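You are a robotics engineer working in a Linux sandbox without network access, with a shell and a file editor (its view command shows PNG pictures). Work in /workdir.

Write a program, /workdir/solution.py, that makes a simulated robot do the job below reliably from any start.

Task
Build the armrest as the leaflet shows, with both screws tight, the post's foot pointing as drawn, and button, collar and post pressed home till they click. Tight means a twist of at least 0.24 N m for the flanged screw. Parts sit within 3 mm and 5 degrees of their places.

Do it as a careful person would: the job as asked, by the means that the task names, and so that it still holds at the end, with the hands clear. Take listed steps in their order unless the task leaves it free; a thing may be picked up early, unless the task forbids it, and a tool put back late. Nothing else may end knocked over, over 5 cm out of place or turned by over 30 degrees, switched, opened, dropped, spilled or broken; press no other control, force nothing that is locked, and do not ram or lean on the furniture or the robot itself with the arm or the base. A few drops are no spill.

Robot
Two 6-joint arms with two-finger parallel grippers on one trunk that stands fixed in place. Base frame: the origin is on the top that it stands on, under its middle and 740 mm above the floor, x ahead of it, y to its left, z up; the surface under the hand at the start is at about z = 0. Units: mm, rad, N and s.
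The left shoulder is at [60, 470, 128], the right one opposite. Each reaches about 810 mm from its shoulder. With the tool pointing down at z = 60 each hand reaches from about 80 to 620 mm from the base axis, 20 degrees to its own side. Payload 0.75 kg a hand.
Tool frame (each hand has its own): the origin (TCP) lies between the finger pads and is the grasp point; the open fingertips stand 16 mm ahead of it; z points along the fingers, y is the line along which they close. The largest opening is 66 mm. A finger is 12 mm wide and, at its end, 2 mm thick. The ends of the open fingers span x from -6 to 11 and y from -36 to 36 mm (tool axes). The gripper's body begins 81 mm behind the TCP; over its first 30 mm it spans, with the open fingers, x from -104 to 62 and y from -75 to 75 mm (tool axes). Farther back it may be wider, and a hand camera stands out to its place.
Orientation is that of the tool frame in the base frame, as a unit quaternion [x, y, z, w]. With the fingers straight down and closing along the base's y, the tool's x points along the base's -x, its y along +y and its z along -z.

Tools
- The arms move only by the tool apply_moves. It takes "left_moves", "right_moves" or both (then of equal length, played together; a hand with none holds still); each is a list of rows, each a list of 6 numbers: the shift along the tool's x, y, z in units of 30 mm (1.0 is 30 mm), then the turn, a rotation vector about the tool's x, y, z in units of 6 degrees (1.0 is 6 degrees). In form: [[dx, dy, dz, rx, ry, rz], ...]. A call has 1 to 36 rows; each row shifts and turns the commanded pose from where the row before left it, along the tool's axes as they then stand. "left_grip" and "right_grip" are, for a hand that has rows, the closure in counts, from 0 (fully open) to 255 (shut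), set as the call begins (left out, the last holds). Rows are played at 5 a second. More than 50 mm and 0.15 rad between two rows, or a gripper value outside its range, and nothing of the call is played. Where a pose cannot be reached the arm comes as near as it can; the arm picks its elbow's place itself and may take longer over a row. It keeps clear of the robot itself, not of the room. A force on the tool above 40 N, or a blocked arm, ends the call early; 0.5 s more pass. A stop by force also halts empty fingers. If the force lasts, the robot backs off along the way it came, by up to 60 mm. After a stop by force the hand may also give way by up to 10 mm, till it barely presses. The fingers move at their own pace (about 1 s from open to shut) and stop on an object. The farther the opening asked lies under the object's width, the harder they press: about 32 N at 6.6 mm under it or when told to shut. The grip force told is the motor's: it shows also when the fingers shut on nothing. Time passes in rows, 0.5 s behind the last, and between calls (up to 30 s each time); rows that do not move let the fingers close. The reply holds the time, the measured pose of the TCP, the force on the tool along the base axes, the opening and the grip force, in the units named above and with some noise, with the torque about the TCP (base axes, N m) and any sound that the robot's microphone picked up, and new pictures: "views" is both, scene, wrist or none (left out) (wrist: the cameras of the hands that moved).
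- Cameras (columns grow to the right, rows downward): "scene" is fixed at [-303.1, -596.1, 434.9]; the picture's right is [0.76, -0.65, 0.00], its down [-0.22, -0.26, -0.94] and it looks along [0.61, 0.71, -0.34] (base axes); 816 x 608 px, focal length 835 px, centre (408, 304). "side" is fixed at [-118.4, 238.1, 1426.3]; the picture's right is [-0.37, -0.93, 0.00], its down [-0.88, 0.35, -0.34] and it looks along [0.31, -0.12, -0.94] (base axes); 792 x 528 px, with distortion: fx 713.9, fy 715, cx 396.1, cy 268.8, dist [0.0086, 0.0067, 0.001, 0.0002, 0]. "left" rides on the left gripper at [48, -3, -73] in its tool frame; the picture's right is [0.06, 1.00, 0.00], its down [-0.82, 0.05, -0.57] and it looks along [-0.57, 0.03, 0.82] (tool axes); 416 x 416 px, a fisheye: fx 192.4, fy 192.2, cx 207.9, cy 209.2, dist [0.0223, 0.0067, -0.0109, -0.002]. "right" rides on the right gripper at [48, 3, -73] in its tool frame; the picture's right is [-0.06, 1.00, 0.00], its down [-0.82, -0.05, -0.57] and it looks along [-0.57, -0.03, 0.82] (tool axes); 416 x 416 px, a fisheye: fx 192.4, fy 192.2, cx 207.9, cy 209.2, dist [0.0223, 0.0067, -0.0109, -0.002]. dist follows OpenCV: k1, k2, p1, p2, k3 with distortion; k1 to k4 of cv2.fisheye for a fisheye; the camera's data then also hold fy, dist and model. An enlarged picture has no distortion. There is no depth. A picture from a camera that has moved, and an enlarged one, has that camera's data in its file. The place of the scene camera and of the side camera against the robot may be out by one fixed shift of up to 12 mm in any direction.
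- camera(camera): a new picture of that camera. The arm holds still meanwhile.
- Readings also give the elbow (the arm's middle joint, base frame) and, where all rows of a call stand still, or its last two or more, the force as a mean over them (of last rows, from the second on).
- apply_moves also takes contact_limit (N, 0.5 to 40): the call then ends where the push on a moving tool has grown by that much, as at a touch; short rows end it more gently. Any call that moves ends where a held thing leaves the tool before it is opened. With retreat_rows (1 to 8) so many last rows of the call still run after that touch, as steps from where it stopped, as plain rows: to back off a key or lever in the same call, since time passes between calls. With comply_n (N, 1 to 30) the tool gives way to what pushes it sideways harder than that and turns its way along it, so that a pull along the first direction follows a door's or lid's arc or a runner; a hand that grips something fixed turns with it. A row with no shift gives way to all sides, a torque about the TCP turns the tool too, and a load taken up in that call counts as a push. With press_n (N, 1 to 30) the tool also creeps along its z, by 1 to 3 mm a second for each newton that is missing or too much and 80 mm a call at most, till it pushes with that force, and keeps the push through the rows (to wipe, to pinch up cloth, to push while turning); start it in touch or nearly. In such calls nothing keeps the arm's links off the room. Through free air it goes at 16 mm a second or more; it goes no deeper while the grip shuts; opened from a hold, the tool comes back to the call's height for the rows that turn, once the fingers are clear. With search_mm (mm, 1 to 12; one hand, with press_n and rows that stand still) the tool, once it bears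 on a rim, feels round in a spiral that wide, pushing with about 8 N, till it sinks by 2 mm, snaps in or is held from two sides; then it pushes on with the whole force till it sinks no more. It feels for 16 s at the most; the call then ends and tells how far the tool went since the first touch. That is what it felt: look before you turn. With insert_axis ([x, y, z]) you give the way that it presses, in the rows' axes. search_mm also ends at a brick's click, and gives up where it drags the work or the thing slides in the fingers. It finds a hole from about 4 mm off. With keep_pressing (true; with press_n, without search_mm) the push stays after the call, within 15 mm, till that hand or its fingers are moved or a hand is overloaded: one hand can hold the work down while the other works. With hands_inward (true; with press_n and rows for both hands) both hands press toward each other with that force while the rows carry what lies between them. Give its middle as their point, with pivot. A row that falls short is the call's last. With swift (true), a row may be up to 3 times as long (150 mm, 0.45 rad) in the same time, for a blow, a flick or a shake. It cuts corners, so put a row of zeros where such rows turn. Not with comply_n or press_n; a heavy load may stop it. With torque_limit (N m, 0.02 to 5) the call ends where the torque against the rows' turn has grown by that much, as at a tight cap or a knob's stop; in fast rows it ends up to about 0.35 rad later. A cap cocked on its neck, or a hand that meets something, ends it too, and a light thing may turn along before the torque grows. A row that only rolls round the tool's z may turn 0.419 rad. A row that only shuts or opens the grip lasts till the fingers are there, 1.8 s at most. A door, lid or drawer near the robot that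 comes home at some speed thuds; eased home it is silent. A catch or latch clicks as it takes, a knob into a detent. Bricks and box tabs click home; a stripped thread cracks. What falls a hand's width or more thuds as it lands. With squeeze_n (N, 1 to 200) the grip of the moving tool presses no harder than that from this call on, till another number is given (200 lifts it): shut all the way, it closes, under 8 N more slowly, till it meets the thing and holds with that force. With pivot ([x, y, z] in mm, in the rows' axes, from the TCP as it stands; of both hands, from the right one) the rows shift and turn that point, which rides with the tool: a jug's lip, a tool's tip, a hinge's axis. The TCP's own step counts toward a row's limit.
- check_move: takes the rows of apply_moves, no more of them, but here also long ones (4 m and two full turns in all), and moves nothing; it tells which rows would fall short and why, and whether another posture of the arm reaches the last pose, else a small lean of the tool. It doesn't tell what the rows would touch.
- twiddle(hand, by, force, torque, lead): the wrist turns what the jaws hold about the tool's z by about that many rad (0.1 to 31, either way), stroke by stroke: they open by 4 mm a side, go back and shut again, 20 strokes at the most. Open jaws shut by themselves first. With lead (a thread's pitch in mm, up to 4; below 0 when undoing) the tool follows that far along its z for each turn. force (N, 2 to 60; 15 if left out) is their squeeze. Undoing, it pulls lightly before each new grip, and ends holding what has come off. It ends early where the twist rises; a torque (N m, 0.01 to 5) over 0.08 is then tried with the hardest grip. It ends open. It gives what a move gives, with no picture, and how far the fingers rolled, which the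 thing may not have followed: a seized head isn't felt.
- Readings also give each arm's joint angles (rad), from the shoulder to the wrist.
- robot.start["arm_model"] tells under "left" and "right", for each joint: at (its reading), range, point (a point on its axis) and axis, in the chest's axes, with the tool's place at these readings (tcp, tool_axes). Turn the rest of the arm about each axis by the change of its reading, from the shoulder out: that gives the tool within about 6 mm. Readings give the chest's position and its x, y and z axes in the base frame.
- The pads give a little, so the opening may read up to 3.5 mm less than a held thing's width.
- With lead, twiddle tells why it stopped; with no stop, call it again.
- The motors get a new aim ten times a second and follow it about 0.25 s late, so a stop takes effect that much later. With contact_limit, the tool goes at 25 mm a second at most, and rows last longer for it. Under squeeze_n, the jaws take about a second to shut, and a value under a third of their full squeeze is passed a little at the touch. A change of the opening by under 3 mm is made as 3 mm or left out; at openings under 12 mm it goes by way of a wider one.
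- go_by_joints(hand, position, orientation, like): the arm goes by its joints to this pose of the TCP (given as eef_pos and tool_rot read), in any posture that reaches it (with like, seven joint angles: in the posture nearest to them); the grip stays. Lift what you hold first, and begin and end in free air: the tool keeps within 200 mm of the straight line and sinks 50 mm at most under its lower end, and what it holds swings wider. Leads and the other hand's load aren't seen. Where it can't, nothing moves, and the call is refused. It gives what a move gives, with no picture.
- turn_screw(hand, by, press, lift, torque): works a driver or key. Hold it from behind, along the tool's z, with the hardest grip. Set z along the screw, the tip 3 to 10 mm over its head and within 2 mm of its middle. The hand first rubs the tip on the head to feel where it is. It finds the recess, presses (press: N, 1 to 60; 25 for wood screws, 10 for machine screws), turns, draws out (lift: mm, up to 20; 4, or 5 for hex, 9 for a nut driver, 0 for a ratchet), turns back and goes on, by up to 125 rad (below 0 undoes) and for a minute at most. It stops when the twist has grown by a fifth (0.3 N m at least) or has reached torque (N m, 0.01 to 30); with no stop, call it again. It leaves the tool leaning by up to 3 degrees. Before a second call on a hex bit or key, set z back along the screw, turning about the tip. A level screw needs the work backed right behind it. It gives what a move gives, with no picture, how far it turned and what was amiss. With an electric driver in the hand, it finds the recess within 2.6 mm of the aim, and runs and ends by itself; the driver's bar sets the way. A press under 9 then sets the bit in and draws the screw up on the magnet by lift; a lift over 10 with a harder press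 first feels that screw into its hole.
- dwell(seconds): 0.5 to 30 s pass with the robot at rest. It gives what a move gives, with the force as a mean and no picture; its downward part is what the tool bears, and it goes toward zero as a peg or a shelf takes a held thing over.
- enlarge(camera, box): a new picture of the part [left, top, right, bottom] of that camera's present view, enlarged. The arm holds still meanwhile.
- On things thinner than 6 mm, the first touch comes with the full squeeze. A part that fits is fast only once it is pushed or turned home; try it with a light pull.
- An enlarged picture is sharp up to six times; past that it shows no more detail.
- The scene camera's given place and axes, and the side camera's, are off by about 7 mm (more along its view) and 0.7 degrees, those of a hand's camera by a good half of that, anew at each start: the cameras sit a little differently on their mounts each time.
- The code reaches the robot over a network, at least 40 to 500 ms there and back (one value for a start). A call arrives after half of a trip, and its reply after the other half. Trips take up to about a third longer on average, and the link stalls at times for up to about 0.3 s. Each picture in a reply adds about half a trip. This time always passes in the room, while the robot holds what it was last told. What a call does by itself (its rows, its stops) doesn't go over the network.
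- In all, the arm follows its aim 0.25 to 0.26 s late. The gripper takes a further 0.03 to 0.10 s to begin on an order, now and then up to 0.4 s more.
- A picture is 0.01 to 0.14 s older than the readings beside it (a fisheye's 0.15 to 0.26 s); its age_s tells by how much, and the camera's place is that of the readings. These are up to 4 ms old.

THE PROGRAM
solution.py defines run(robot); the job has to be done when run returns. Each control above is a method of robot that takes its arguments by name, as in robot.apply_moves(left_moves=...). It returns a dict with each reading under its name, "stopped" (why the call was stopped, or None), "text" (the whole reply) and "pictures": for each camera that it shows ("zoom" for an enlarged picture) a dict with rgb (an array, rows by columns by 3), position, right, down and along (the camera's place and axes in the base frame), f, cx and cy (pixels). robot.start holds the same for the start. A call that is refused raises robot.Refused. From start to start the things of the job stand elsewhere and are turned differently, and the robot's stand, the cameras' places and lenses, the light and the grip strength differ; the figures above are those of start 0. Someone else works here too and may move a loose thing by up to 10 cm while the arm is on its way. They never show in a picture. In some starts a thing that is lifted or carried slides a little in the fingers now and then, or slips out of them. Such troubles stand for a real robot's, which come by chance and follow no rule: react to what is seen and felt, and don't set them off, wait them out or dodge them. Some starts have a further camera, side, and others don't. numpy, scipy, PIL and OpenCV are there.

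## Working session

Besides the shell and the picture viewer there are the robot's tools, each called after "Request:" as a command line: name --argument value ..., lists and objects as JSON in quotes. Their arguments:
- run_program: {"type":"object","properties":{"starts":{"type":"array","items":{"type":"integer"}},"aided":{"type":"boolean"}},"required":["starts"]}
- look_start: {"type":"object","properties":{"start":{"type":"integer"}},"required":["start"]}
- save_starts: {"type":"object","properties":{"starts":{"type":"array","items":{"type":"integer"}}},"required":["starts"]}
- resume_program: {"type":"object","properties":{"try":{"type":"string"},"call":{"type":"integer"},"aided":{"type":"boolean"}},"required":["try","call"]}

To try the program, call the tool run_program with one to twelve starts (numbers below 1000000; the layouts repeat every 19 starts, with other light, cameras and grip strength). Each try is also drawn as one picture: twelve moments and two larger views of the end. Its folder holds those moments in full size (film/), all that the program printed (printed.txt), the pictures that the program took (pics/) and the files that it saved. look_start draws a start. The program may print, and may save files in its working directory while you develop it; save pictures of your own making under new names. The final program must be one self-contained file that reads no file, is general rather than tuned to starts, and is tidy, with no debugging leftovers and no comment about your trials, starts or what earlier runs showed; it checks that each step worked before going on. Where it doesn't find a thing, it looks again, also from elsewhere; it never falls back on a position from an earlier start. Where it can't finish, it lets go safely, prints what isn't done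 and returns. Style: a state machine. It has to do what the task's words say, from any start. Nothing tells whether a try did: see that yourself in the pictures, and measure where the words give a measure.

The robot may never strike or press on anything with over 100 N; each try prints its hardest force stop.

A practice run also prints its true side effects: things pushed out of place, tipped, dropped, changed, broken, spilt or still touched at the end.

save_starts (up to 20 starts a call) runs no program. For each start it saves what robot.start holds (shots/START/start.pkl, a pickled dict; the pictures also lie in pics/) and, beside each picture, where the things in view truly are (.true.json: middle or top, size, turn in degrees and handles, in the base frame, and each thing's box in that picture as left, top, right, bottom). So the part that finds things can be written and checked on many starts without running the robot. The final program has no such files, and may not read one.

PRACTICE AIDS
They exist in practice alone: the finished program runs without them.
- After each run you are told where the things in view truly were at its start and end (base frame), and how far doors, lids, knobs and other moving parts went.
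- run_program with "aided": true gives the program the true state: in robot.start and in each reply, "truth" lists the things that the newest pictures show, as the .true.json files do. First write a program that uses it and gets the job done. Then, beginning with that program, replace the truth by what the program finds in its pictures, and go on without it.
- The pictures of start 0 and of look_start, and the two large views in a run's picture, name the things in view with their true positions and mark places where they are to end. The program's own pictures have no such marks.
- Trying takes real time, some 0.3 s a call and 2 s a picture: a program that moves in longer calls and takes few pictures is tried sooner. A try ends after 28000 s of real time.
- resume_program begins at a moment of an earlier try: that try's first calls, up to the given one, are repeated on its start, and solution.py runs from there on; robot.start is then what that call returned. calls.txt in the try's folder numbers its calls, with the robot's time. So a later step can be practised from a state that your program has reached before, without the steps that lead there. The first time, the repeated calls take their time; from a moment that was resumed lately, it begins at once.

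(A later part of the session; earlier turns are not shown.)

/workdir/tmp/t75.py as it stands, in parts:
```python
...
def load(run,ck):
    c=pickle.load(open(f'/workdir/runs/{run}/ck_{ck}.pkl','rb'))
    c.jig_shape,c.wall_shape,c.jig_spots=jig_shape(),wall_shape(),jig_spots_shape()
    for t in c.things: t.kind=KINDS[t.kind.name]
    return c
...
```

```bash
cd /workdir && cat dev/m_find.py; sed -n 1,100p dev/m_shapes.py
```

```text
from m_cell import *


# ---------------------------------------------------------------------------
# Finding things by their colours and outlines
# ---------------------------------------------------------------------------
def tints(view):
    """Per pixel, on a log scale: red against blue, green against both, and brightness."""
    red, green, blue = np.log(view.smooth + 8).transpose(2, 0, 1)
    return np.dstack([red - blue, green - (red + blue) / 2, (red + green + blue) / 3])


def level_grid(xs, ys, height):
    return np.stack(np.meshgrid(xs, ys, [height], indexing="ij"), -1)[:, :, 0].astype(float)


def find_jig(view, shape):
    """The jig as one picture shows it, found by the blue pad in its cradle."""
    grid = level_grid(np.arange(100, 600, 4), np.arange(-350, 400, 4), PAD_TOP - 3)
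    pixels = view.project(grid)
    tint, shown = sample(tints(view), pixels), view.shows(pixels)
    if shown.sum() < 500:
        return Fit(np.eye(4))
    bench = np.percentile(tint[shown], 60, axis=0)
    warm, bright = tint[..., 0] - bench[0], tint[..., 2] - bench[2]
    votes = np.float32(shown * (1.0 * (warm < -0.62) * (bright > -0.7) - 0.5 * (warm > -0.2)))
    offsets, best = level_grid(np.arange(-140, 141, 4), np.arange(-140, 141, 4), 0), (0.0, None)
    for yaw in range(-30, 31, 3):
        inside = np.all(np.abs(offsets @ about(EZ, yaw)) < (43, 118, 1), -1)
        score = cv2.filter2D(votes, -1, np.float32(inside / inside.sum()), borderType=cv2.BORDER_CONSTANT)
        if score.max() > best[0]:
            best = (score.max(), pose(grid.reshape(-1, 3)[score.argmax()] * (1, 1, 0), about(EZ, yaw)))
    if best[0] < 0.2:
        return Fit(np.eye(4))
    fits = []
    for turn in (-4, 0, 4):
        start = best[1] @ pose(R=about(EZ, turn))
        start = search_shape(view, shape, start, 20, turns=range(-4, 5, 2))[1]
        fits.append(fit_shape([view], shape, start, spread(15, 2), reach=(6, 4, 3, 2)))
    return max(fits, key=lambda fit: fit.share - 0.3 * fit.rms)


def ramp(values, low, high):
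    return np.clip((values - low) / (high - low), 0, 1).astype(np.float32)


class Sight:
    """A hand's picture at half size, sorted by colour against the bench round about."""

    def __init__(self, view):
        self.view, self.eye = view, view.T[:3, 3]
        self.rays = view.rays(np.stack(np.meshgrid(np.arange(0, view.width, 2), np.arange(0, view.height, 2)), -1))
        self.valid = view.valid[::2, ::2] > 0
        self.floor = self.eye + self.rays * (self.eye[2] / np.maximum(-self.rays[..., 2:], 1e-3))
        self.depth = np.full(self.valid.shape, np.inf)      # how far off the nearest known thing is
        self.claimed = np.zeros_like(self.valid)            # where a known part's colour is to be expected
        self.maps = {}

    def sort(self, low, high):
        """Works out the colours, given the corners of the bench."""
        self.within = np.all((self.floor[..., :2] > low) & (self.floor[..., :2] < high), -1)
        tint, bench = tints(self.view)[::2, ::2], self.valid & self.within & np.isinf(self.depth)
        bench = bench if bench.sum() > 200 else np.ones_like(bench)
        usual = np.percentile(tint[bench], 60, axis=0)
        plain = np.float32(bench & np.all(np.abs(tint - usual) < (0.17, 0.06, 0.45), -1))[..., None]
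        blurred = cv2.GaussianBlur(np.dstack([tint * plain, plain]), (0, 0), 14)
        warm, green, bright = (tint - (blurred[..., :3] + 0.02 * usual) / (blurred[..., 3:] + 0.02)).transpose(2, 0, 1)
        grey = ramp(-warm, 0.08, 0.19) * ramp(warm + 0.1 * bright, -0.72, -0.58) * ramp(-green, -0.2, -0.12)
        dark = np.maximum(ramp(-bright, 0.7, 0.95) * ramp(-warm, -0.3, -0.15), grey * ramp(-bright, 0.15, 0.4))
        self.maps = {"grey": grey, "dark": np.maximum(dark, 0.4 * grey), "black": np.maximum(dark, 0.7 * grey),
                     "pale": grey * ramp(bright, -0.65, -0.35), "white": grey * ramp(bright, 0.0, 0.2),
                     "orange": ramp(warm, 0.32, 0.48) * ramp(-green, -0.19, -0.13),
                     "yellow": ramp(warm, 0.05, 0.2) * ramp(green, 0.11, 0.19)}
        self.maps["coiled"] = np.maximum(grey, ramp(self.stripes(np.ascontiguousarray(tint[..., 2])), 0.27, 0.55))
        self.maps["bench"] = 1 - np.max([grey, dark, ramp(np.abs(warm), 0.35, 0.5), ramp(np.abs(green), 0.11, 0.19)], 0)

    def stripes(self, bright):
        """The contrast of stripes as fine as a spring's coils. A plain edge has none."""
        far = np.median(np.linalg.norm(self.floor - self.eye, axis=2))
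        brush = cv2.getStructuringElement(cv2.MORPH_ELLIPSE, (max(3, int(2.2 * self.view.f / far) | 1),) * 2)
        return cv2.morphologyEx(bright, cv2.MORPH_CLOSE, brush) - cv2.morphologyEx(bright, cv2.MORPH_OPEN, brush)

    def distances(self, shape, T, grow=0.0):
        """How far off the shape is at each pixel."""
        eye, rays = apply(inv(T), self.eye), self.rays @ T[:3, :3]
        middle, radius = shape.ball()
        near = rays @ (middle - eye) > math.sqrt(max((middle - eye) @ (middle - eye) - (radius + grow) ** 2, 0))
        near |= np.linalg.norm(middle - eye) < radius + grow
        found = np.full(near.shape, np.inf)
        found[near] = shape.entry(eye, rays[near], grow)
        return found

    def explain(self, shape, T, claim=None):
        """Takes in a known thing; its colour counts for nothing else, or only that of `claim`."""
        self.depth = np.minimum(self.depth, self.distances(shape, T, -1.0))
        self.claimed |= np.isfinite(self.distances(claim or shape, T, 3.0))

    def patches(self):
        """The middles and areas of the patches on the bench that nothing known explains."""
        far = np.linalg.norm(self.floor - self.eye, axis=2)
        strange = (1 - self.maps["bench"]) * (self.valid & self.within & ~self.claimed & (far < 560))
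        labels, count = ndimage.label(strange > 0.3, np.ones((3, 3)))
        found = []
        for k in range(1, count + 1):
            chosen = labels == k
            area = (strange[chosen] * (2 * far[chosen] / self.view.f) ** 2).sum()
            middle = np.average(self.floor[chosen], 0, strange[chosen])
            found.append((middle + (self.eye - middle) * 10 / self.eye[2], area))
        return [(middle, area) for middle, area in found if area > 30]

    def read(self, colour, points):
        """How much of a colour there is at each point, and how much that reading counts."""
        pixels = self.view.project(points)
        col, row = np.clip(np.rint(pixels / 2), 0, len(self.valid) - 1).astype(int).T
        far = np.linalg.norm(points - self.eye, axis=1)
        weight = self.view.shows(pixels, 0) * (far < self.depth[row, col] + 6) * np.minimum(1, (350 / far) ** 2)
        return self.maps[colour][row, col], weight * np.where(self.claimed[row, col], 0.15, 1)

    def overlap(self, kind, T):
        """Pixels of the part's colour that it covers, pixels that it covers, and pixels of its colour beside it."""
        colour = np.max([self.maps[name] for name in kind.marks], 0) * (self.valid & ~self.claimed)
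        distances = self.distances(kind.shape, T)
        covered = np.isfinite(distances) & (distances < self.depth + 6) & self.valid & ~self.claimed
        beside = np.isfinite(self.distances(kind.shape, T, 9)) & ~covered
        return vec(colour[covered].sum(), covered.sum(), colour[beside].sum())


def agreement(sights, kind, T):
    """How well a thing's outline and the patch of its colour agree, from 0 to 1."""
    hit, covered, beside = sum(sight.overlap(kind, T) for sight in sights)
    return hit / (covered + beside + 5)


def likeness(sights, marks, axes, origins):
    """How well a thing's marks have their colours, for one set of axes at many places."""
    total, count = 0.0, 0
    for colour, points in marks.items():
        spots = (origins[:, None] + points @ axes.T).reshape(-1, 3)
        value, weight = np.array([sight.read(colour, spots) for sight in sights]).transpose(1, 0, 2)
        total += (((value * weight).sum(0) + 0.04) / (weight.sum(0) + 0.1)).reshape(len(origins), -1).sum(1)
        count += len(points)
    return total / count


def propose(sights, kind, rest, places, yaws):
    """The likeliest poses of a thing that rests in this way on one of these places."""
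    colour, points = next(iter(kind.marks.items()))
    anchor, few = points[0], {name: marks[1::3] for name, marks in kind.marks.items()}
    places = places + apply(rest, anchor)[2] * EZ
    places = places[np.argsort(-likeness(sights, {colour: np.zeros((1, 3))}, np.eye(3), places))[:1500]]
    found = []
    for yaw in [0] if kind.round and abs(rest[2, 2]) > 0.99 else yaws:
        R = about(EZ, yaw) @ rest[:3, :3]
        origins = places - R @ anchor
        origins = origins[np.argsort(-likeness(sights, few, R, origins))[:150]]
        scores = likeness(sights, kind.marks, R, origins)
        top = origins[scores.argmax()]
        alike = (scores > scores.max() - 0.02) & (np.linalg.norm((origins - top) * (1, 1, 50), axis=1) < 0.3 * kind.radius + 3)
        found.append((scores.max(), pose(origins[alike].mean(0), R)))
    kept = []
    for score, T in sorted(found, key=lambda option: -option[0]):
        if score > 0.35 and all(apart(T @ twin, other)[1] > 18 for other in kept for twin in kind.twins[:1 if kind.round else 4]):
            kept.append(T)
    return kept[:6]


def scored(sights, kind, fit):
    """The fit with its score, up to 2: the share of its edges that were found, and how its colour agrees."""
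    fit.score = fit.share * min(1, fit.count / 40) + agreement(sights, kind, fit.T)
    return fit


def recognise(sights, kind, places, screens, yaws=range(0, 360, 10)):
    """For each way that a thing can rest, the pose that suits the pictures best, with its score."""
    views, fits = [sight.view for sight in sights], []
    prior = spread((8, 8, 2 * kind.lean - 1.5), (kind.lean, kind.lean, 10))
    for rest in kind.rests:
        options = [(agreement(sights, kind, T), T) for T in propose(sights, kind, rest, places, yaws)]
        options = [T for value, T in sorted(options, key=lambda option: -option[0])[:3] if value > 0.2]
        tried = [fit_shape(views, kind.shape, T, prior, screens, (9, 6, 4, 2.5)) for T in options]
        fits.append(max((scored(sights, kind, fit) for fit in tried), key=lambda fit: fit.score, default=Fit(rest)))
    return fits


def footings(shape, T, middle, half, step):
    """Places round a point where a small part could rest: on the bench, or on top of a fixed shape."""
    span = np.arange(-half, half + 1, step)
    grid = level_grid(middle[0] + span, middle[1] + span, 0)
    eye = middle + 1e5 * EZ
    rays = (grid.reshape(-1, 3) - eye) @ T[:3, :3]
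    tops = np.maximum(eye[2] * (1 - shape.entry(apply(inv(T), eye), rays, 0)), 0).round().reshape(grid.shape[:2])
    size = int(20 / step) | 1
    return np.concatenate([grid[ndimage.maximum_filter(tops == top, size)] + top * EZ for top in np.unique(tops)])
from m_vision import *


# ---------------------------------------------------------------------------
# What things look like. A part's frame has z = 0 at its underside as the leaflet draws it.
# The jig's frame lies on the bench under the pad's middle, its y along the pad.
# ---------------------------------------------------------------------------
STUD, STUD_TOP, PAD_TOP = 85.0, 50.0, 38.0
RACK, RACK_TOP, RACK_PITCH = (-125.0, -30.0), 18.0, 45.0
HOLDER, HOLDER_TOP = (70.0, -210.0), 50.0
BOARDS = ((0, 0, 65, 145), (*RACK, 20, 75), (*HOLDER, 30, 40))
LEVELS = (0.0, 11.8, RACK_TOP, 22.0, PAD_TOP, 42.0, STUD_TOP)
BOSS, BOSS_TOP, FLANGE_TOP, TOWER_TOP = 53.0, 24.0, 8.0, 100.0


def add_board(shape, x, y, a, b):
    """A wooden board, screwed down at its corners."""
    shape.solid(x, y, 0, 11.8, a, b)
    shape.rectangle(x, y, 11.6, a - 0.1, b - 0.1, trim=2)
    shape.rectangle(x, y, 0.2, a, b, up=-1, trim=2, weight=0.3)
    for s in (1, -1):
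        for t in (1, -1):
            shape.ring(x + s * (a - 8), y + t * (b - 8), 12.1, 3.35, weight=0.6)


def studs_shape():
    """The pad's two threaded studs. The pad lies a little loose in its cradle."""
    shape = Shape(0.8)
    for y in (STUD, -STUD):
        shape.drum(0, y, PAD_TOP, STUD_TOP - 1.5, 6.35, weight=0.5)
        shape.ring(0, y, STUD_TOP - 1.5, 6.35, lean=1)
        shape.ring(0, y, STUD_TOP, 4.3, out=-1, weight=0.5)
        shape.ring(0, y, STUD_TOP - 0.9, 3.0, out=-1, weight=2)
    return shape


def jig_shape():
    shape = Shape(3.0)
    for board in BOARDS:
        add_board(shape, *board)
    for s in (1, -1):
        for t in (1, -1):
            shape.block(s * 50.3, t * 70, 12, 27.8, 6.6, 14.7, trim=2, weight=0.7)
        shape.block(0, s * 128.1, 12, 27.8, 24.8, 6.9, trim=2, weight=0.7)
    shape.solid(0, 0, 12, PAD_TOP, 42.5, 120)
    shape.block(*RACK, 12, RACK_TOP, 12, 62, trim=2, weight=0.7)
    for k, radius in ((1, 3.15), (0, 3.15), (-1, 6.05)):
        shape.ring(RACK[0], RACK[1] + k * RACK_PITCH, RACK_TOP, radius, out=-1)
    shape.block(*HOLDER, 12, HOLDER_TOP, 19.9, 29.9, trim=3, inset=0.8, weight=0.7)
    shape.solid(-10, 205, 0, 21.5, 90, 16)
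    return shape


def jig_spots_shape():
    """What is not wood on the jig: the pad, its studs and the screws in the boards."""
    shape = Shape()
    shape.solid(0, 0, 12, PAD_TOP, 42.5, 120)
    for side in (1, -1):
        shape.drum(0, side * STUD, PAD_TOP, STUD_TOP, 6, weight=0)
    for x, y, a, b in BOARDS:
        for s, t in ((1, 1), (1, -1), (-1, 1), (-1, -1)):
            shape.drum(x + s * (a - 8), y + t * (b - 8), 11, 13, 3.3, weight=0)
    shape.solid(*HOLDER, 12, HOLDER_TOP, 11, 21)
    return shape


def strap_shape(step, thickness, a, b):
    """A flat bar with a hole for each stud."""
    shape = Shape(step)
    shape.block(0, 0, 0, thickness, a, b, trim=1)
    shape.boxes = []
    shape.solid(0, 0, 0, thickness, STUD - 8, b)
    for s in (1, -1):
        shape.ring(s * STUD, 0, thickness, 7.05, out=-1, weight=2)
        shape.ring(s * STUD, 0, 0, 7.05, up=-1, out=-1)
        shape.solid(s * (STUD + 8 + a) / 2, 0, 0, thickness, (a - STUD - 8) / 2, b)
        shape.solid(0, s * (8 + b) / 2, 0, thickness, a, (b - 8) / 2)
    return shape


def add_boss(shape):
    shape.drum(BOSS, 0, FLANGE_TOP, BOSS_TOP, 9.3)
    shape.ring(BOSS, 0, BOSS_TOP - 0.3, 9.2)
    shape.ring(BOSS, 0, BOSS_TOP - 1, 6.35, out=-1)
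    return shape


def sleeve_shape():
    shape = strap_shape(1.5, FLANGE_TOP, 100, 21)
    shape.block(0, 0, FLANGE_TOP, TOWER_TOP, 25.6, 15.6, trim=2, inset=0.65, foot=False)
    shape.boxes.pop()
    shape.tube(FLANGE_TOP, TOWER_TOP, 25.6, 15.6, 1.5)
    return add_boss(shape)


def boss_shape():
    """The sleeve with no edges but those of its boss."""
    shape = Shape(0.8)
    shape.solid(0, 0, 0, FLANGE_TOP - 1, 100, 21)
    shape.solid(0, 0, 0, TOWER_TOP + 1, 27, 17)
```

```bash
cd /workdir && for s in 27 31 36 33 40 41 43 39; do echo "== $s"; awk '/state  TIGHTEN/{f=1} /state  STOW/{f=0} f' runs/053_start$s/log.txt | grep -E " hold | felt |closed" | head -7 | sed -e 's/screwdriver//; s/ sc 0.00//' | cut -c1-95; done; python - <<'E'
import json,glob
import numpy as np
R={}
for f in glob.glob('/workdir/shots/*/pics/*.true.json')+glob.glob('/workdir/shots/*/*.true.json'):
    d=json.load(open(f)); d=d if isinstance(d,list) else d.get('things',d)
    for t in d:
        if isinstance(t,dict) and 'centre' in t: R.setdefault(t['name'],[]).append(t['centre'])
for k,v in R.items(): v=np.array(v); print(k,len(v),v.min(0),v.max(0))
E
```

```text
== 27
442 862s closed r 32.10 33.20 33.20
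449 873s hold r  sh 0.68 n 255 moved [-0.6 0.4 3.1 2.0 0.8 -0.1] p [400.0 -114.1 178.0] tilt 2 
452 878s hold r  sh 0.70 n 119 moved [0.76 -1.02 -0.09 0.16 0.29 0.05] p [402.2 -114.9 162.9] t
460 889s felt r -8.44 [-2.3 -1.5 6.9]
474 910s hold r  sh 0.67 n 256 moved [-0.3 -2.3 -0.0 -1.0 1.6 -0.2] p [403.0 54.6 177.7] tilt 2
477 916s hold r  sh 0.55 n 66 moved [-0.26 1.53 0.07 -1.00 -0.13 -0.23] p [399.8 56.6 167.3] ti
481 923s felt r 1.47 [-3.1 -3.8 8.4]
== 31
532 931s closed r 32.30 27.20 33.20
539 940s hold r  sh 0.78 n 268 moved [-0.4 1.1 2.9 2.0 0.5 -0.1] p [385.6 -97.2 180.6] tilt 2 E
542 944s hold r  sh 0.70 n 110 moved [0.70 -1.13 0.98 -0.80 -0.24 -0.11] p [386.7 -97.5 164.4] 
545 949s felt r -7.63 [-4.3 -1.8 13.7]
564 975s hold r  sh 0.73 n 254 moved [0.4 -2.6 -0.2 2.2 0.8 -0.6] p [387.5 64.7 176.9] tilt 3 E
567 980s hold r  sh 0.57 n 108 moved [0.12 -0.91 0.02 -0.32 -0.12 0.02] p [386.8 65.6 169.4] ti
578 993s felt r -0.47 [-3.4 -2.7 7.5]
== 36
421 779s closed r 32.20 33.00 33.20
428 790s hold r  sh 0.73 n 303 moved [-0.4 0.4 2.3 1.9 0.8 -0.2] p [341.1 -49.4 178.6] tilt 1 E
431 794s hold r  sh 0.73 n 112 moved [0.33 -0.82 0.38 -0.41 0.30 -0.06] p [340.9 -49.2 163.2] t
435 799s felt r -6.40 [-1.9 -1.2 11.0]
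450 821s hold r  sh 0.78 n 323 moved [-1.45 0.50 0.14 -0.09 1.13 0.21] p [335.0 111.2 178.8] ti
453 826s hold r  sh 0.60 n 103 moved [-0.34 0.30 -0.03 0.41 0.33 0.06] p [332.6 110.5 166.6] ti
463 838s felt r -0.68 [2.8 0.6 8.7]
== 33
427 862s closed r 31.80 32.80 33.20
434 873s hold r  sh 0.70 n 280 moved [0.4 1.0 1.0 2.1 0.7 0.5] p [342.5 -43.7 177.3] tilt 2 ERR
437 878s hold r  sh 0.63 n 91 moved [0.50 -0.55 -0.43 0.14 -0.01 0.01] p [338.7 -47.8 161.3] ti
446 890s felt r -3.20 [-2.0 -2.8 9.9]
463 916s hold r  sh 0.76 n 322 moved [-1.21 0.24 0.22 -0.81 0.01 0.01] p [334.3 112.2 178.5] ti
466 921s hold r  sh 0.62 n 101 moved [-0.27 0.16 0.02 -0.13 -0.13 -0.02] p [332.0 111.9 162.4] 
473 932s felt r 0.81 [1.6 0.9 6.1]
== 40
441 757s closed r 32.40 32.60 33.20
448 767s hold r  sh 0.67 n 244 moved [-0.51 1.57 0.78 1.52 0.94 0.28] p [395.8 -96.5 178.1] til
451 772s hold r  sh 0.68 n 111 moved [-0.05 -0.74 -0.52 -1.73 -0.59 0.22] p [395.7 -99.9 159.7]
460 782s felt r -4.33 [-2.5 -1.9 8.9]
472 798s hold r  sh 0.63 n 278 moved [-0.57 -1.62 0.02 -0.70 1.12 -0.08] p [397.9 69.4 176.4] t
475 802s hold r  sh 0.69 n 91 moved [-0.08 0.81 0.04 -0.55 0.00 -0.09] p [397.3 70.5 169.4] til
481 809s felt r 0.07 [0.3 -1.0 7.7]
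== 41
652 938s closed r 32.20 32.80 33.20
659 948s hold r  sh 0.64 n 259 moved [0.6 0.7 2.5 1.9 0.1 0.2] p [395.3 -58.9 174.9] tilt 1 ERR
662 952s hold r  sh 0.69 n 116 moved [0.5 -1.8 0.9 -2.8 -1.2 0.4] p [396.2 -60.6 164.1] tilt 2 
670 960s felt r -7.22 [4.7 0.1 7.0]
685 980s hold r  sh 0.70 n 107 moved [1.13 -1.56 -0.04 0.89 -0.05 0.13] p [397.6 -60.6 162.1] t
689 984s felt r -0.44 [0.0 -2.4 6.4]
707 1008s hold r  sh 0.75 n 302 moved [-1.2 2.1 0.1 0.2 0.6 0.2] p [388.2 100.5 175.5] tilt 8 E
== 43
494 736s closed r 32.30 33.30 33.20
501 746s hold r  sh 0.67 n 272 moved [0.58 1.19 1.38 1.65 -0.54 -0.11] p [395.0 -97.1 175.9] ti
504 749s hold r  sh 0.65 n 117 moved [0.7 -3.8 10.5 -1.5 -0.2 0.1] p [398.0 -103.5 171.9] tilt 
513 759s felt r -15.04 [-3.5 -1.2 15.9]
524 773s hold r  sh 0.75 n 269 moved [0.1 -4.2 -0.2 0.3 2.1 -0.2] p [399.1 65.7 171.9] tilt 2 E
527 776s hold r  sh 0.62 n 86 moved [0.31 -0.21 -0.00 0.04 0.16 0.02] p [394.6 68.9 168.9] tilt
536 785s felt r -9.97 [-0.2 0.8 14.9]
== 39
551 812s closed r 32.10 32.70 33.20
558 822s hold r  sh 0.66 n 300 moved [0.03 0.34 -0.39 1.97 0.74 0.17] p [393.7 -52.2 172.5] til
561 825s hold r  sh 0.75 n 121 moved [0.11 -0.50 0.07 0.15 -0.22 -0.00] p [394.5 -50.6 160.9] t
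565 830s felt r -3.37 [-0.4 -2.6 10.9]
579 852s hold r  sh 0.50 n 65 moved [-0.0 -3.9 -0.1 -2.7 0.3 -0.2] p [393.9 -52.7 162.5] tilt 2
582 855s felt r 6.01 [-0.90 -0.50 1.80]
597 874s hold r  sh 0.44 n 63 moved [3.2 -3.1 -0.1 -2.1 -2.0 -0.5] p [397.7 -51.8 162.5] tilt 3
backing plate 152 [285. 190.  24.] [385. 290.  24.]
arm sleeve 152 [260. 276.  50.] [466. 434.  50.]
button spring 152 [ 180. -232.    5.] [536. 134.  13.]
flanged screw 304 [ 152. -255.    6.] [526. 285.  21.]
height button 152 [ 127. -282.   11.] [541. 108.  11.]
guide collar 152 [ 120. -214.    9.] [618.  63.  13.]
arm post 152 [ 185. -335.   22.] [573.  43.  41.]
arm pad 148 [295. -15.  31.] [395.  85.  31.]
cross screwdriver 152 [ 229. -358.   15.] [ 456. -226.   15.]
leaflet 152 [579. -30. 133.] [684. 149. 133.]
insulating tape 12 [585. 465.  10.] [685. 465.  10.]
marker pen 4 [ 705. -455.    9.] [ 705. -455.    9.]
```

```bash
cd /workdir && grep -n "def wall_shape" -A8 dev/m_shapes.py; grep " large  plate" runs/053_start37/log.txt | cut -c1-150 | head -5; grep -m1 "refit . pad" runs/053_start37/log.txt | cut -c1-150; grep -h "left the tool" runs/05*/log.txt | wc -l; ls runs | wc -l; for r in runs/05*; do grep -B0 -A1 "left the tool" $r/log.txt | grep TROUBLE | cut -c1-20,150-260 | sed "s|^|$r |"; done
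```

```text
186:def wall_shape():
187-    """The walls of the corner that the bench stands in, in the jig's frame."""
188-    shape = Shape()
189-    shape.solid(0, 712, 0, 2000, 2000, 100)
190-    shape.solid(490, 0, 0, 2000, 100, 2000)
191-    return shape
192-
193-
194-TIP = vec(3.4, 0, 16)       # the middle of the fingertips' ends in the tool's frame
30 29s large  plate sh 0.99 n 2276 sc 1.87 moved  p [382.9 194.9 24.0] tilt 2 ERR [-0.03 0.01 -0.03] yaw 0 tilt 0 z 22.0 #1
121 175s large  plate sh 0.81 n 432 sc 1.35 moved  p [488.2 560.2 21.2] tilt 3 ERR [95.5 570.3 -18.8] yaw -90 tilt 0 z 38.0 #19
146 204s large  plate sh 0.95 n 560 sc 1.27 moved  p [427.9 543.6 18.4] tilt 14 ERR [35.1 553.7 -21.6] yaw -90 tilt 0 z 38.0 #22
172 235s large  plate sh 0.97 n 563 sc 1.28 moved  p [425.0 570.8 9.3] tilt 14 ERR [32.3 580.9 -30.7] yaw -90 tilt 0 z 38.0 #24
198 266s large  plate sh 0.96 n 576 sc 1.28 moved  p [429.7 543.1 18.2] tilt 14 ERR [37.0 553.1 -21.8] yaw -90 tilt 0 z 38.0 #26
69 118s refit r pad sh 0.88 n 104 sc 0.00 moved [-0.05 -0.28 0.03 0.02 -0.01 0.01] p [392.7 -10.4 44.0] tilt 0 ERR [-0.0 -0.3 13.0] yaw -90 tilt 0 z 1
24
102
runs/050_start6 422 TROUBLE TIGHTEN w the measured one ['run', 'do_tighten', 'tighten', 'travel', 'drive', 'glide', 'traced', 'send']
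runs/050_start7 109 TROUBLE SLEEVE mhe measured one ['run', 'do_sleeve', 'mount', 'set_in', 'travel', 'drive', 'glide', 'traced', 'send']
runs/051_start23 100 TROUBLE PLATE m_e measured one ['run', 'do_plate', 'mount', 'set_in', 'travel', 'drive', 'glide', 'traced', 'send']
runs/051_start27 186 TROUBLE PLATE m_e measured one ['run', 'do_plate', 'mount', 'set_in', 'fetch', 'pick', 'move', 'glide', 'traced', 'send']
runs/051_start27 215 TROUBLE PLATE m_e measured one ['run', 'do_plate', 'mount', 'set_in', 'fetch', 'pick', 'move', 'glide', 'traced', 'send']
runs/051_start27 2533 TROUBLE INSERT ow the measured one ['run', 'do_insert', 'mount', 'set_in', 'travel', 'drive', 'glide', 'traced', 'send']
runs/053_start23 647 TROUBLE TIGHTEN w the measured one ['step', 'do_tighten', 'fetch', 'pick', 'move', 'glide', 'traced', 'send']
runs/053_start37 94 TROUBLE PLATE m_h measured one ['step', 'do_plate', 'mount', 'set_in', 'enter', 'settle', 'step_joints', 'traced', 'send']
runs/053_start39 122 TROUBLE PLATE m_he measured one ['step', 'do_plate', 'mount', 'set_in', 'travel', 'drive', 'glide', 'traced', 'send']
```

```bash
cd /workdir && grep -n "^def search_shape" -A32 dev/m_vision.py; grep -n "^def best_fit" -A22 dev/m_vision.py; grep -n "^def spread" -A12 dev/m_vision.py dev/m_geom.py | cut -d- -f3- | head -14; cat tmp/ed.py
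```

```text
388:def search_shape(view, shape, T, reach, others=(), turns=(0,), axis=None, blur=1.5, limit=500):
389-    """Coarse search: swings the shape round the camera and turns it about an axis through it."""
390-    eye, best = view.T[:3, 3], (-1.0, T)
391-    P, tangent, outward, weight = seen_edges(view, shape, T, others)
392-    if len(P) < 8:
393-        return best
394-    every = len(P) // limit + 1
395-    P, tangent, outward, weight = P[::every], tangent[::every], outward[::every], weight[::every]
396-    middle = apply(T, P).mean(0)
397-    for degrees in turns:
398-        turned = pose(middle, about(middle - eye if axis is None else axis, degrees)) @ pose(-middle) @ T
399-        u, n = edge_normals(view, apply(turned, P), tangent @ turned[:3, :3].T, outward @ turned[:3, :3].T)
400-        keep = view.shows(u, 0)
401-        score = shift_scores(view, u[keep], n[keep], weight[keep], reach, blur) * keep.mean()
402-        row, col = np.unravel_index(np.argmax(score), score.shape)
403-        if score[row, col] > best[0]:
404-            moved = view.rays(view.project(middle) + (col - reach, row - reach))
405-            best = (float(score[row, col]), pose(eye, turn_onto(middle - eye, moved)) @ pose(-eye) @ turned)
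406-    return best
364:def best_fit(views, shape, centre, prior, others):
365-    """The pose within the prior that suits the pictures best."""
366-    def merit(fit):
367-        error = gap(fit.T, centre)
368-        return fit.share - 0.2 * fit.rms - 0.004 * error @ prior @ error
369-
370-    fits = [fit_shape(views, shape, T, prior, others, (5, 3, 2), centre) for T in scatter(views, shape, centre, prior, others)]
371-    return max(fits + [fit_shape(views, shape, centre, prior, others, (10, 6, 3, 2))], key=merit)
372-
373-
374-def direction_bins(normals):
375-    return np.round(np.arctan2(normals[:, 1], normals[:, 0]) / (math.pi / 8)).astype(int) % 8
376-
377-
378-def shift_scores(view, u, n, weight, reach, blur=1.5):
379-    """Mean edge likeness of edge points for every shift of the picture within the reach."""
380-    maps = np.pad(view.edge_maps(blur), ((0, 0), (reach, reach + 1), (reach, reach + 1)))
381-    size = 2 * reach + 1
382-    score = np.zeros((size, size), np.float32)
383-    for (col, row), k, w in zip(np.round(u).astype(int), direction_bins(n), weight):
384-        score += w * maps[k, row:row + size, col:col + size]
385-    return score / max(weight.sum(), 1e-9)
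386-
dev/m_vision.py:276:def spread(shift, turn, axes=np.eye(3), offset=(0, 0, 0)):
    """Information matrix for standard deviations in mm and degrees along the given axes, at a point of a body."""
    info = np.zeros((6, 6))
    info[:3, :3] = axes @ np.diag(1 / (np.ones(3) * shift) ** 2) @ axes.T
    info[3:, 3:] = axes @ np.diag(1 / np.radians(np.ones(3) * turn) ** 2) @ axes.T
    return carried(offset).T @ info @ carried(offset)


def pixel_jacobian(view, P, origin):
    """Change of the pixels of points per twist about the origin: N x 2 x 6."""
    u = view.project(P)
    J = np.stack([(view.project(P + 0.01 * e) - u) / 0.01 for e in np.eye(3)], -1)
    return np.concatenate([J, cross((P - origin)[:, None], J)], -1)
def sub(path, old, new, count=1):
    path='/workdir/dev/'+path
    s=open(path).read()
    assert old in s, (path, old)
    open(path,'w').write(s.replace(old,new,count))
def cut(path,a,b,new):
    p='/workdir/dev/'+path; s=open(p).read(); i=s.index(a); j=s.index(b,i) if b else len(s)
    open(p,'w').write(s[:i]+new+s[j:])
```

```bash
cd /workdir && grep -n "^def scatter" -A28 dev/m_vision.py; cat dev/fl.py; cat dev/header.txt; cat tmp/devsol.py
```

```text
333:def scatter(views, shape, centre, prior, others, count=3):
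334-    """Coarse search: draws poses from the prior and breeds those whose edges lie best on the pictures' edges."""
335-    random, sets = np.random.default_rng(0), []
336-    for view in views:
337-        P, tangent, outward, weight = seen_edges(view, shape, centre, others)
338-        if len(P) > 5:
339-            some = random.permutation(len(P))[:140]
340-            P, tangent, outward = apply(centre, P[some]), tangent[some] @ centre[:3, :3].T, outward[some] @ centre[:3, :3].T
341-            n = edge_normals(view, P, tangent, outward)[1]
342-            J = np.einsum("ni,nij->nj", n, pixel_jacobian(view, P, centre[:3, 3]))
343-            sets.append((view, P - centre[:3, 3], direction_bins(n), weight[some], J))
344-    if not sets:
345-        return []
346-    metric = sum(J.T @ J for *_, J in sets) / sum(len(J) for *_, J in sets)
347-    twists, cov = np.zeros((1, 6)), 1.3 * np.linalg.inv(prior)
348-    for blur, draws, kept in ((5, 3000, 150), (5, 1200, 80), (2.5, 1000, 60), (2.5, 600, 40), (1.5, 600, 60)):
349-        noise = random.multivariate_normal(np.zeros(6), cov, draws, check_valid="ignore")
350-        twists = np.r_[twists, twists[np.arange(draws) % len(twists)] + noise]
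351-        turns, scores = Rotation.from_rotvec(twists[:, 3:]).as_matrix().transpose(0, 2, 1), 0.0
352-        for view, P, bins, weight, _ in sets:
353-            col, row = np.rint(view.project(P @ turns + centre[:3, 3] + twists[:, None, :3])).astype(int).transpose(2, 0, 1)
354-            scores += view.edge_maps(blur)[bins, row.clip(0, view.height - 1), col.clip(0, view.width - 1)] @ weight
355-        scores = scores * (1 + blur) / sum(weight.sum() for *_, weight, _ in sets) - 0.008 * ((twists @ prior) * twists).sum(1)
356-        twists, cov = twists[np.argsort(-scores)[:kept]], np.linalg.inv(6 * prior + 5 * metric / blur ** 2)
357-    found = []
358-    for twist in twists:
359-        if all((twist - other) @ metric @ (twist - other) > 9 for other in found):
360-            found.append(twist)
361-    return [nudged(centre, twist) for twist in found[:count]]
"""loads fits.pkl of a run with its pictures"""
import sys; sys.path.insert(0,'/workdir/dev')
from aid import *
from util import *
import glob,re
def loadfits(run):
    d=(f'/workdir/runs/{run}' if os.path.isdir(f'/workdir/runs/{run}') else sorted(glob.glob(f'/workdir/runs/{run}*'))[0]).rstrip('/'); F=[]; f=open(d+'/fits.pkl','rb')
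    while True:
        try: F.append(pickle.load(f))
        except Exception: break
    pics=sorted(glob.glob(d+'/pics/*.png'),key=lambda p:int(os.path.basename(p).split('_')[0])); pics=[p for p in pics if not os.path.basename(p).startswith('000')]
    calls=[int(l.split()[0]) for l in open(d+'/calls.txt') if l.split()[-1] in('camera','enlarge')]
    m=dict(zip(calls[::-1],pics[::-1]))
    for r in F: r['paths']=[m.get(int(v[0].split('_')[0])) if v[0] else None for v in r['views']]; r['run']=os.path.basename(d)
    return F
def views_of(r):
    V=[]
    for p,(fn,T,valid) in zip(r['paths'],r['views']):
        v=View(loadpic(p)); v.T=T; v.valid=np.unpackbits(valid)[:v.valid.size].reshape(v.valid.shape); V.append(v)
    return sorted(V,key=lambda v:v.f)
JS=jig_shape()
def others_of(r): return [(KINDS[k].shape,T,1.0) for k,T in r['things']]+[(JS,r['jig'],-0.6)]
def err_of(r,T):
    p=apply(T,KINDS[r['kind']].middle)
    if not r['truth'] or r['shift0'] is None: return None
    return min((p-apply(r['shift0'],t['centre']) for t in r['truth']),key=np.linalg.norm)
"""Builds the armrest of the leaflet with a two-armed robot.

Things are found by colour and measured by fitting their edges in the hand cameras' pictures. The wooden
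jig serves as the reference that corrects each arm's readings. `Job`, at the end, is the state machine.
"""
import sys; sys.path.insert(0,'/workdir/dev')
from aid import *
def run(robot):
    DevJob(Rec(robot)).run()
```

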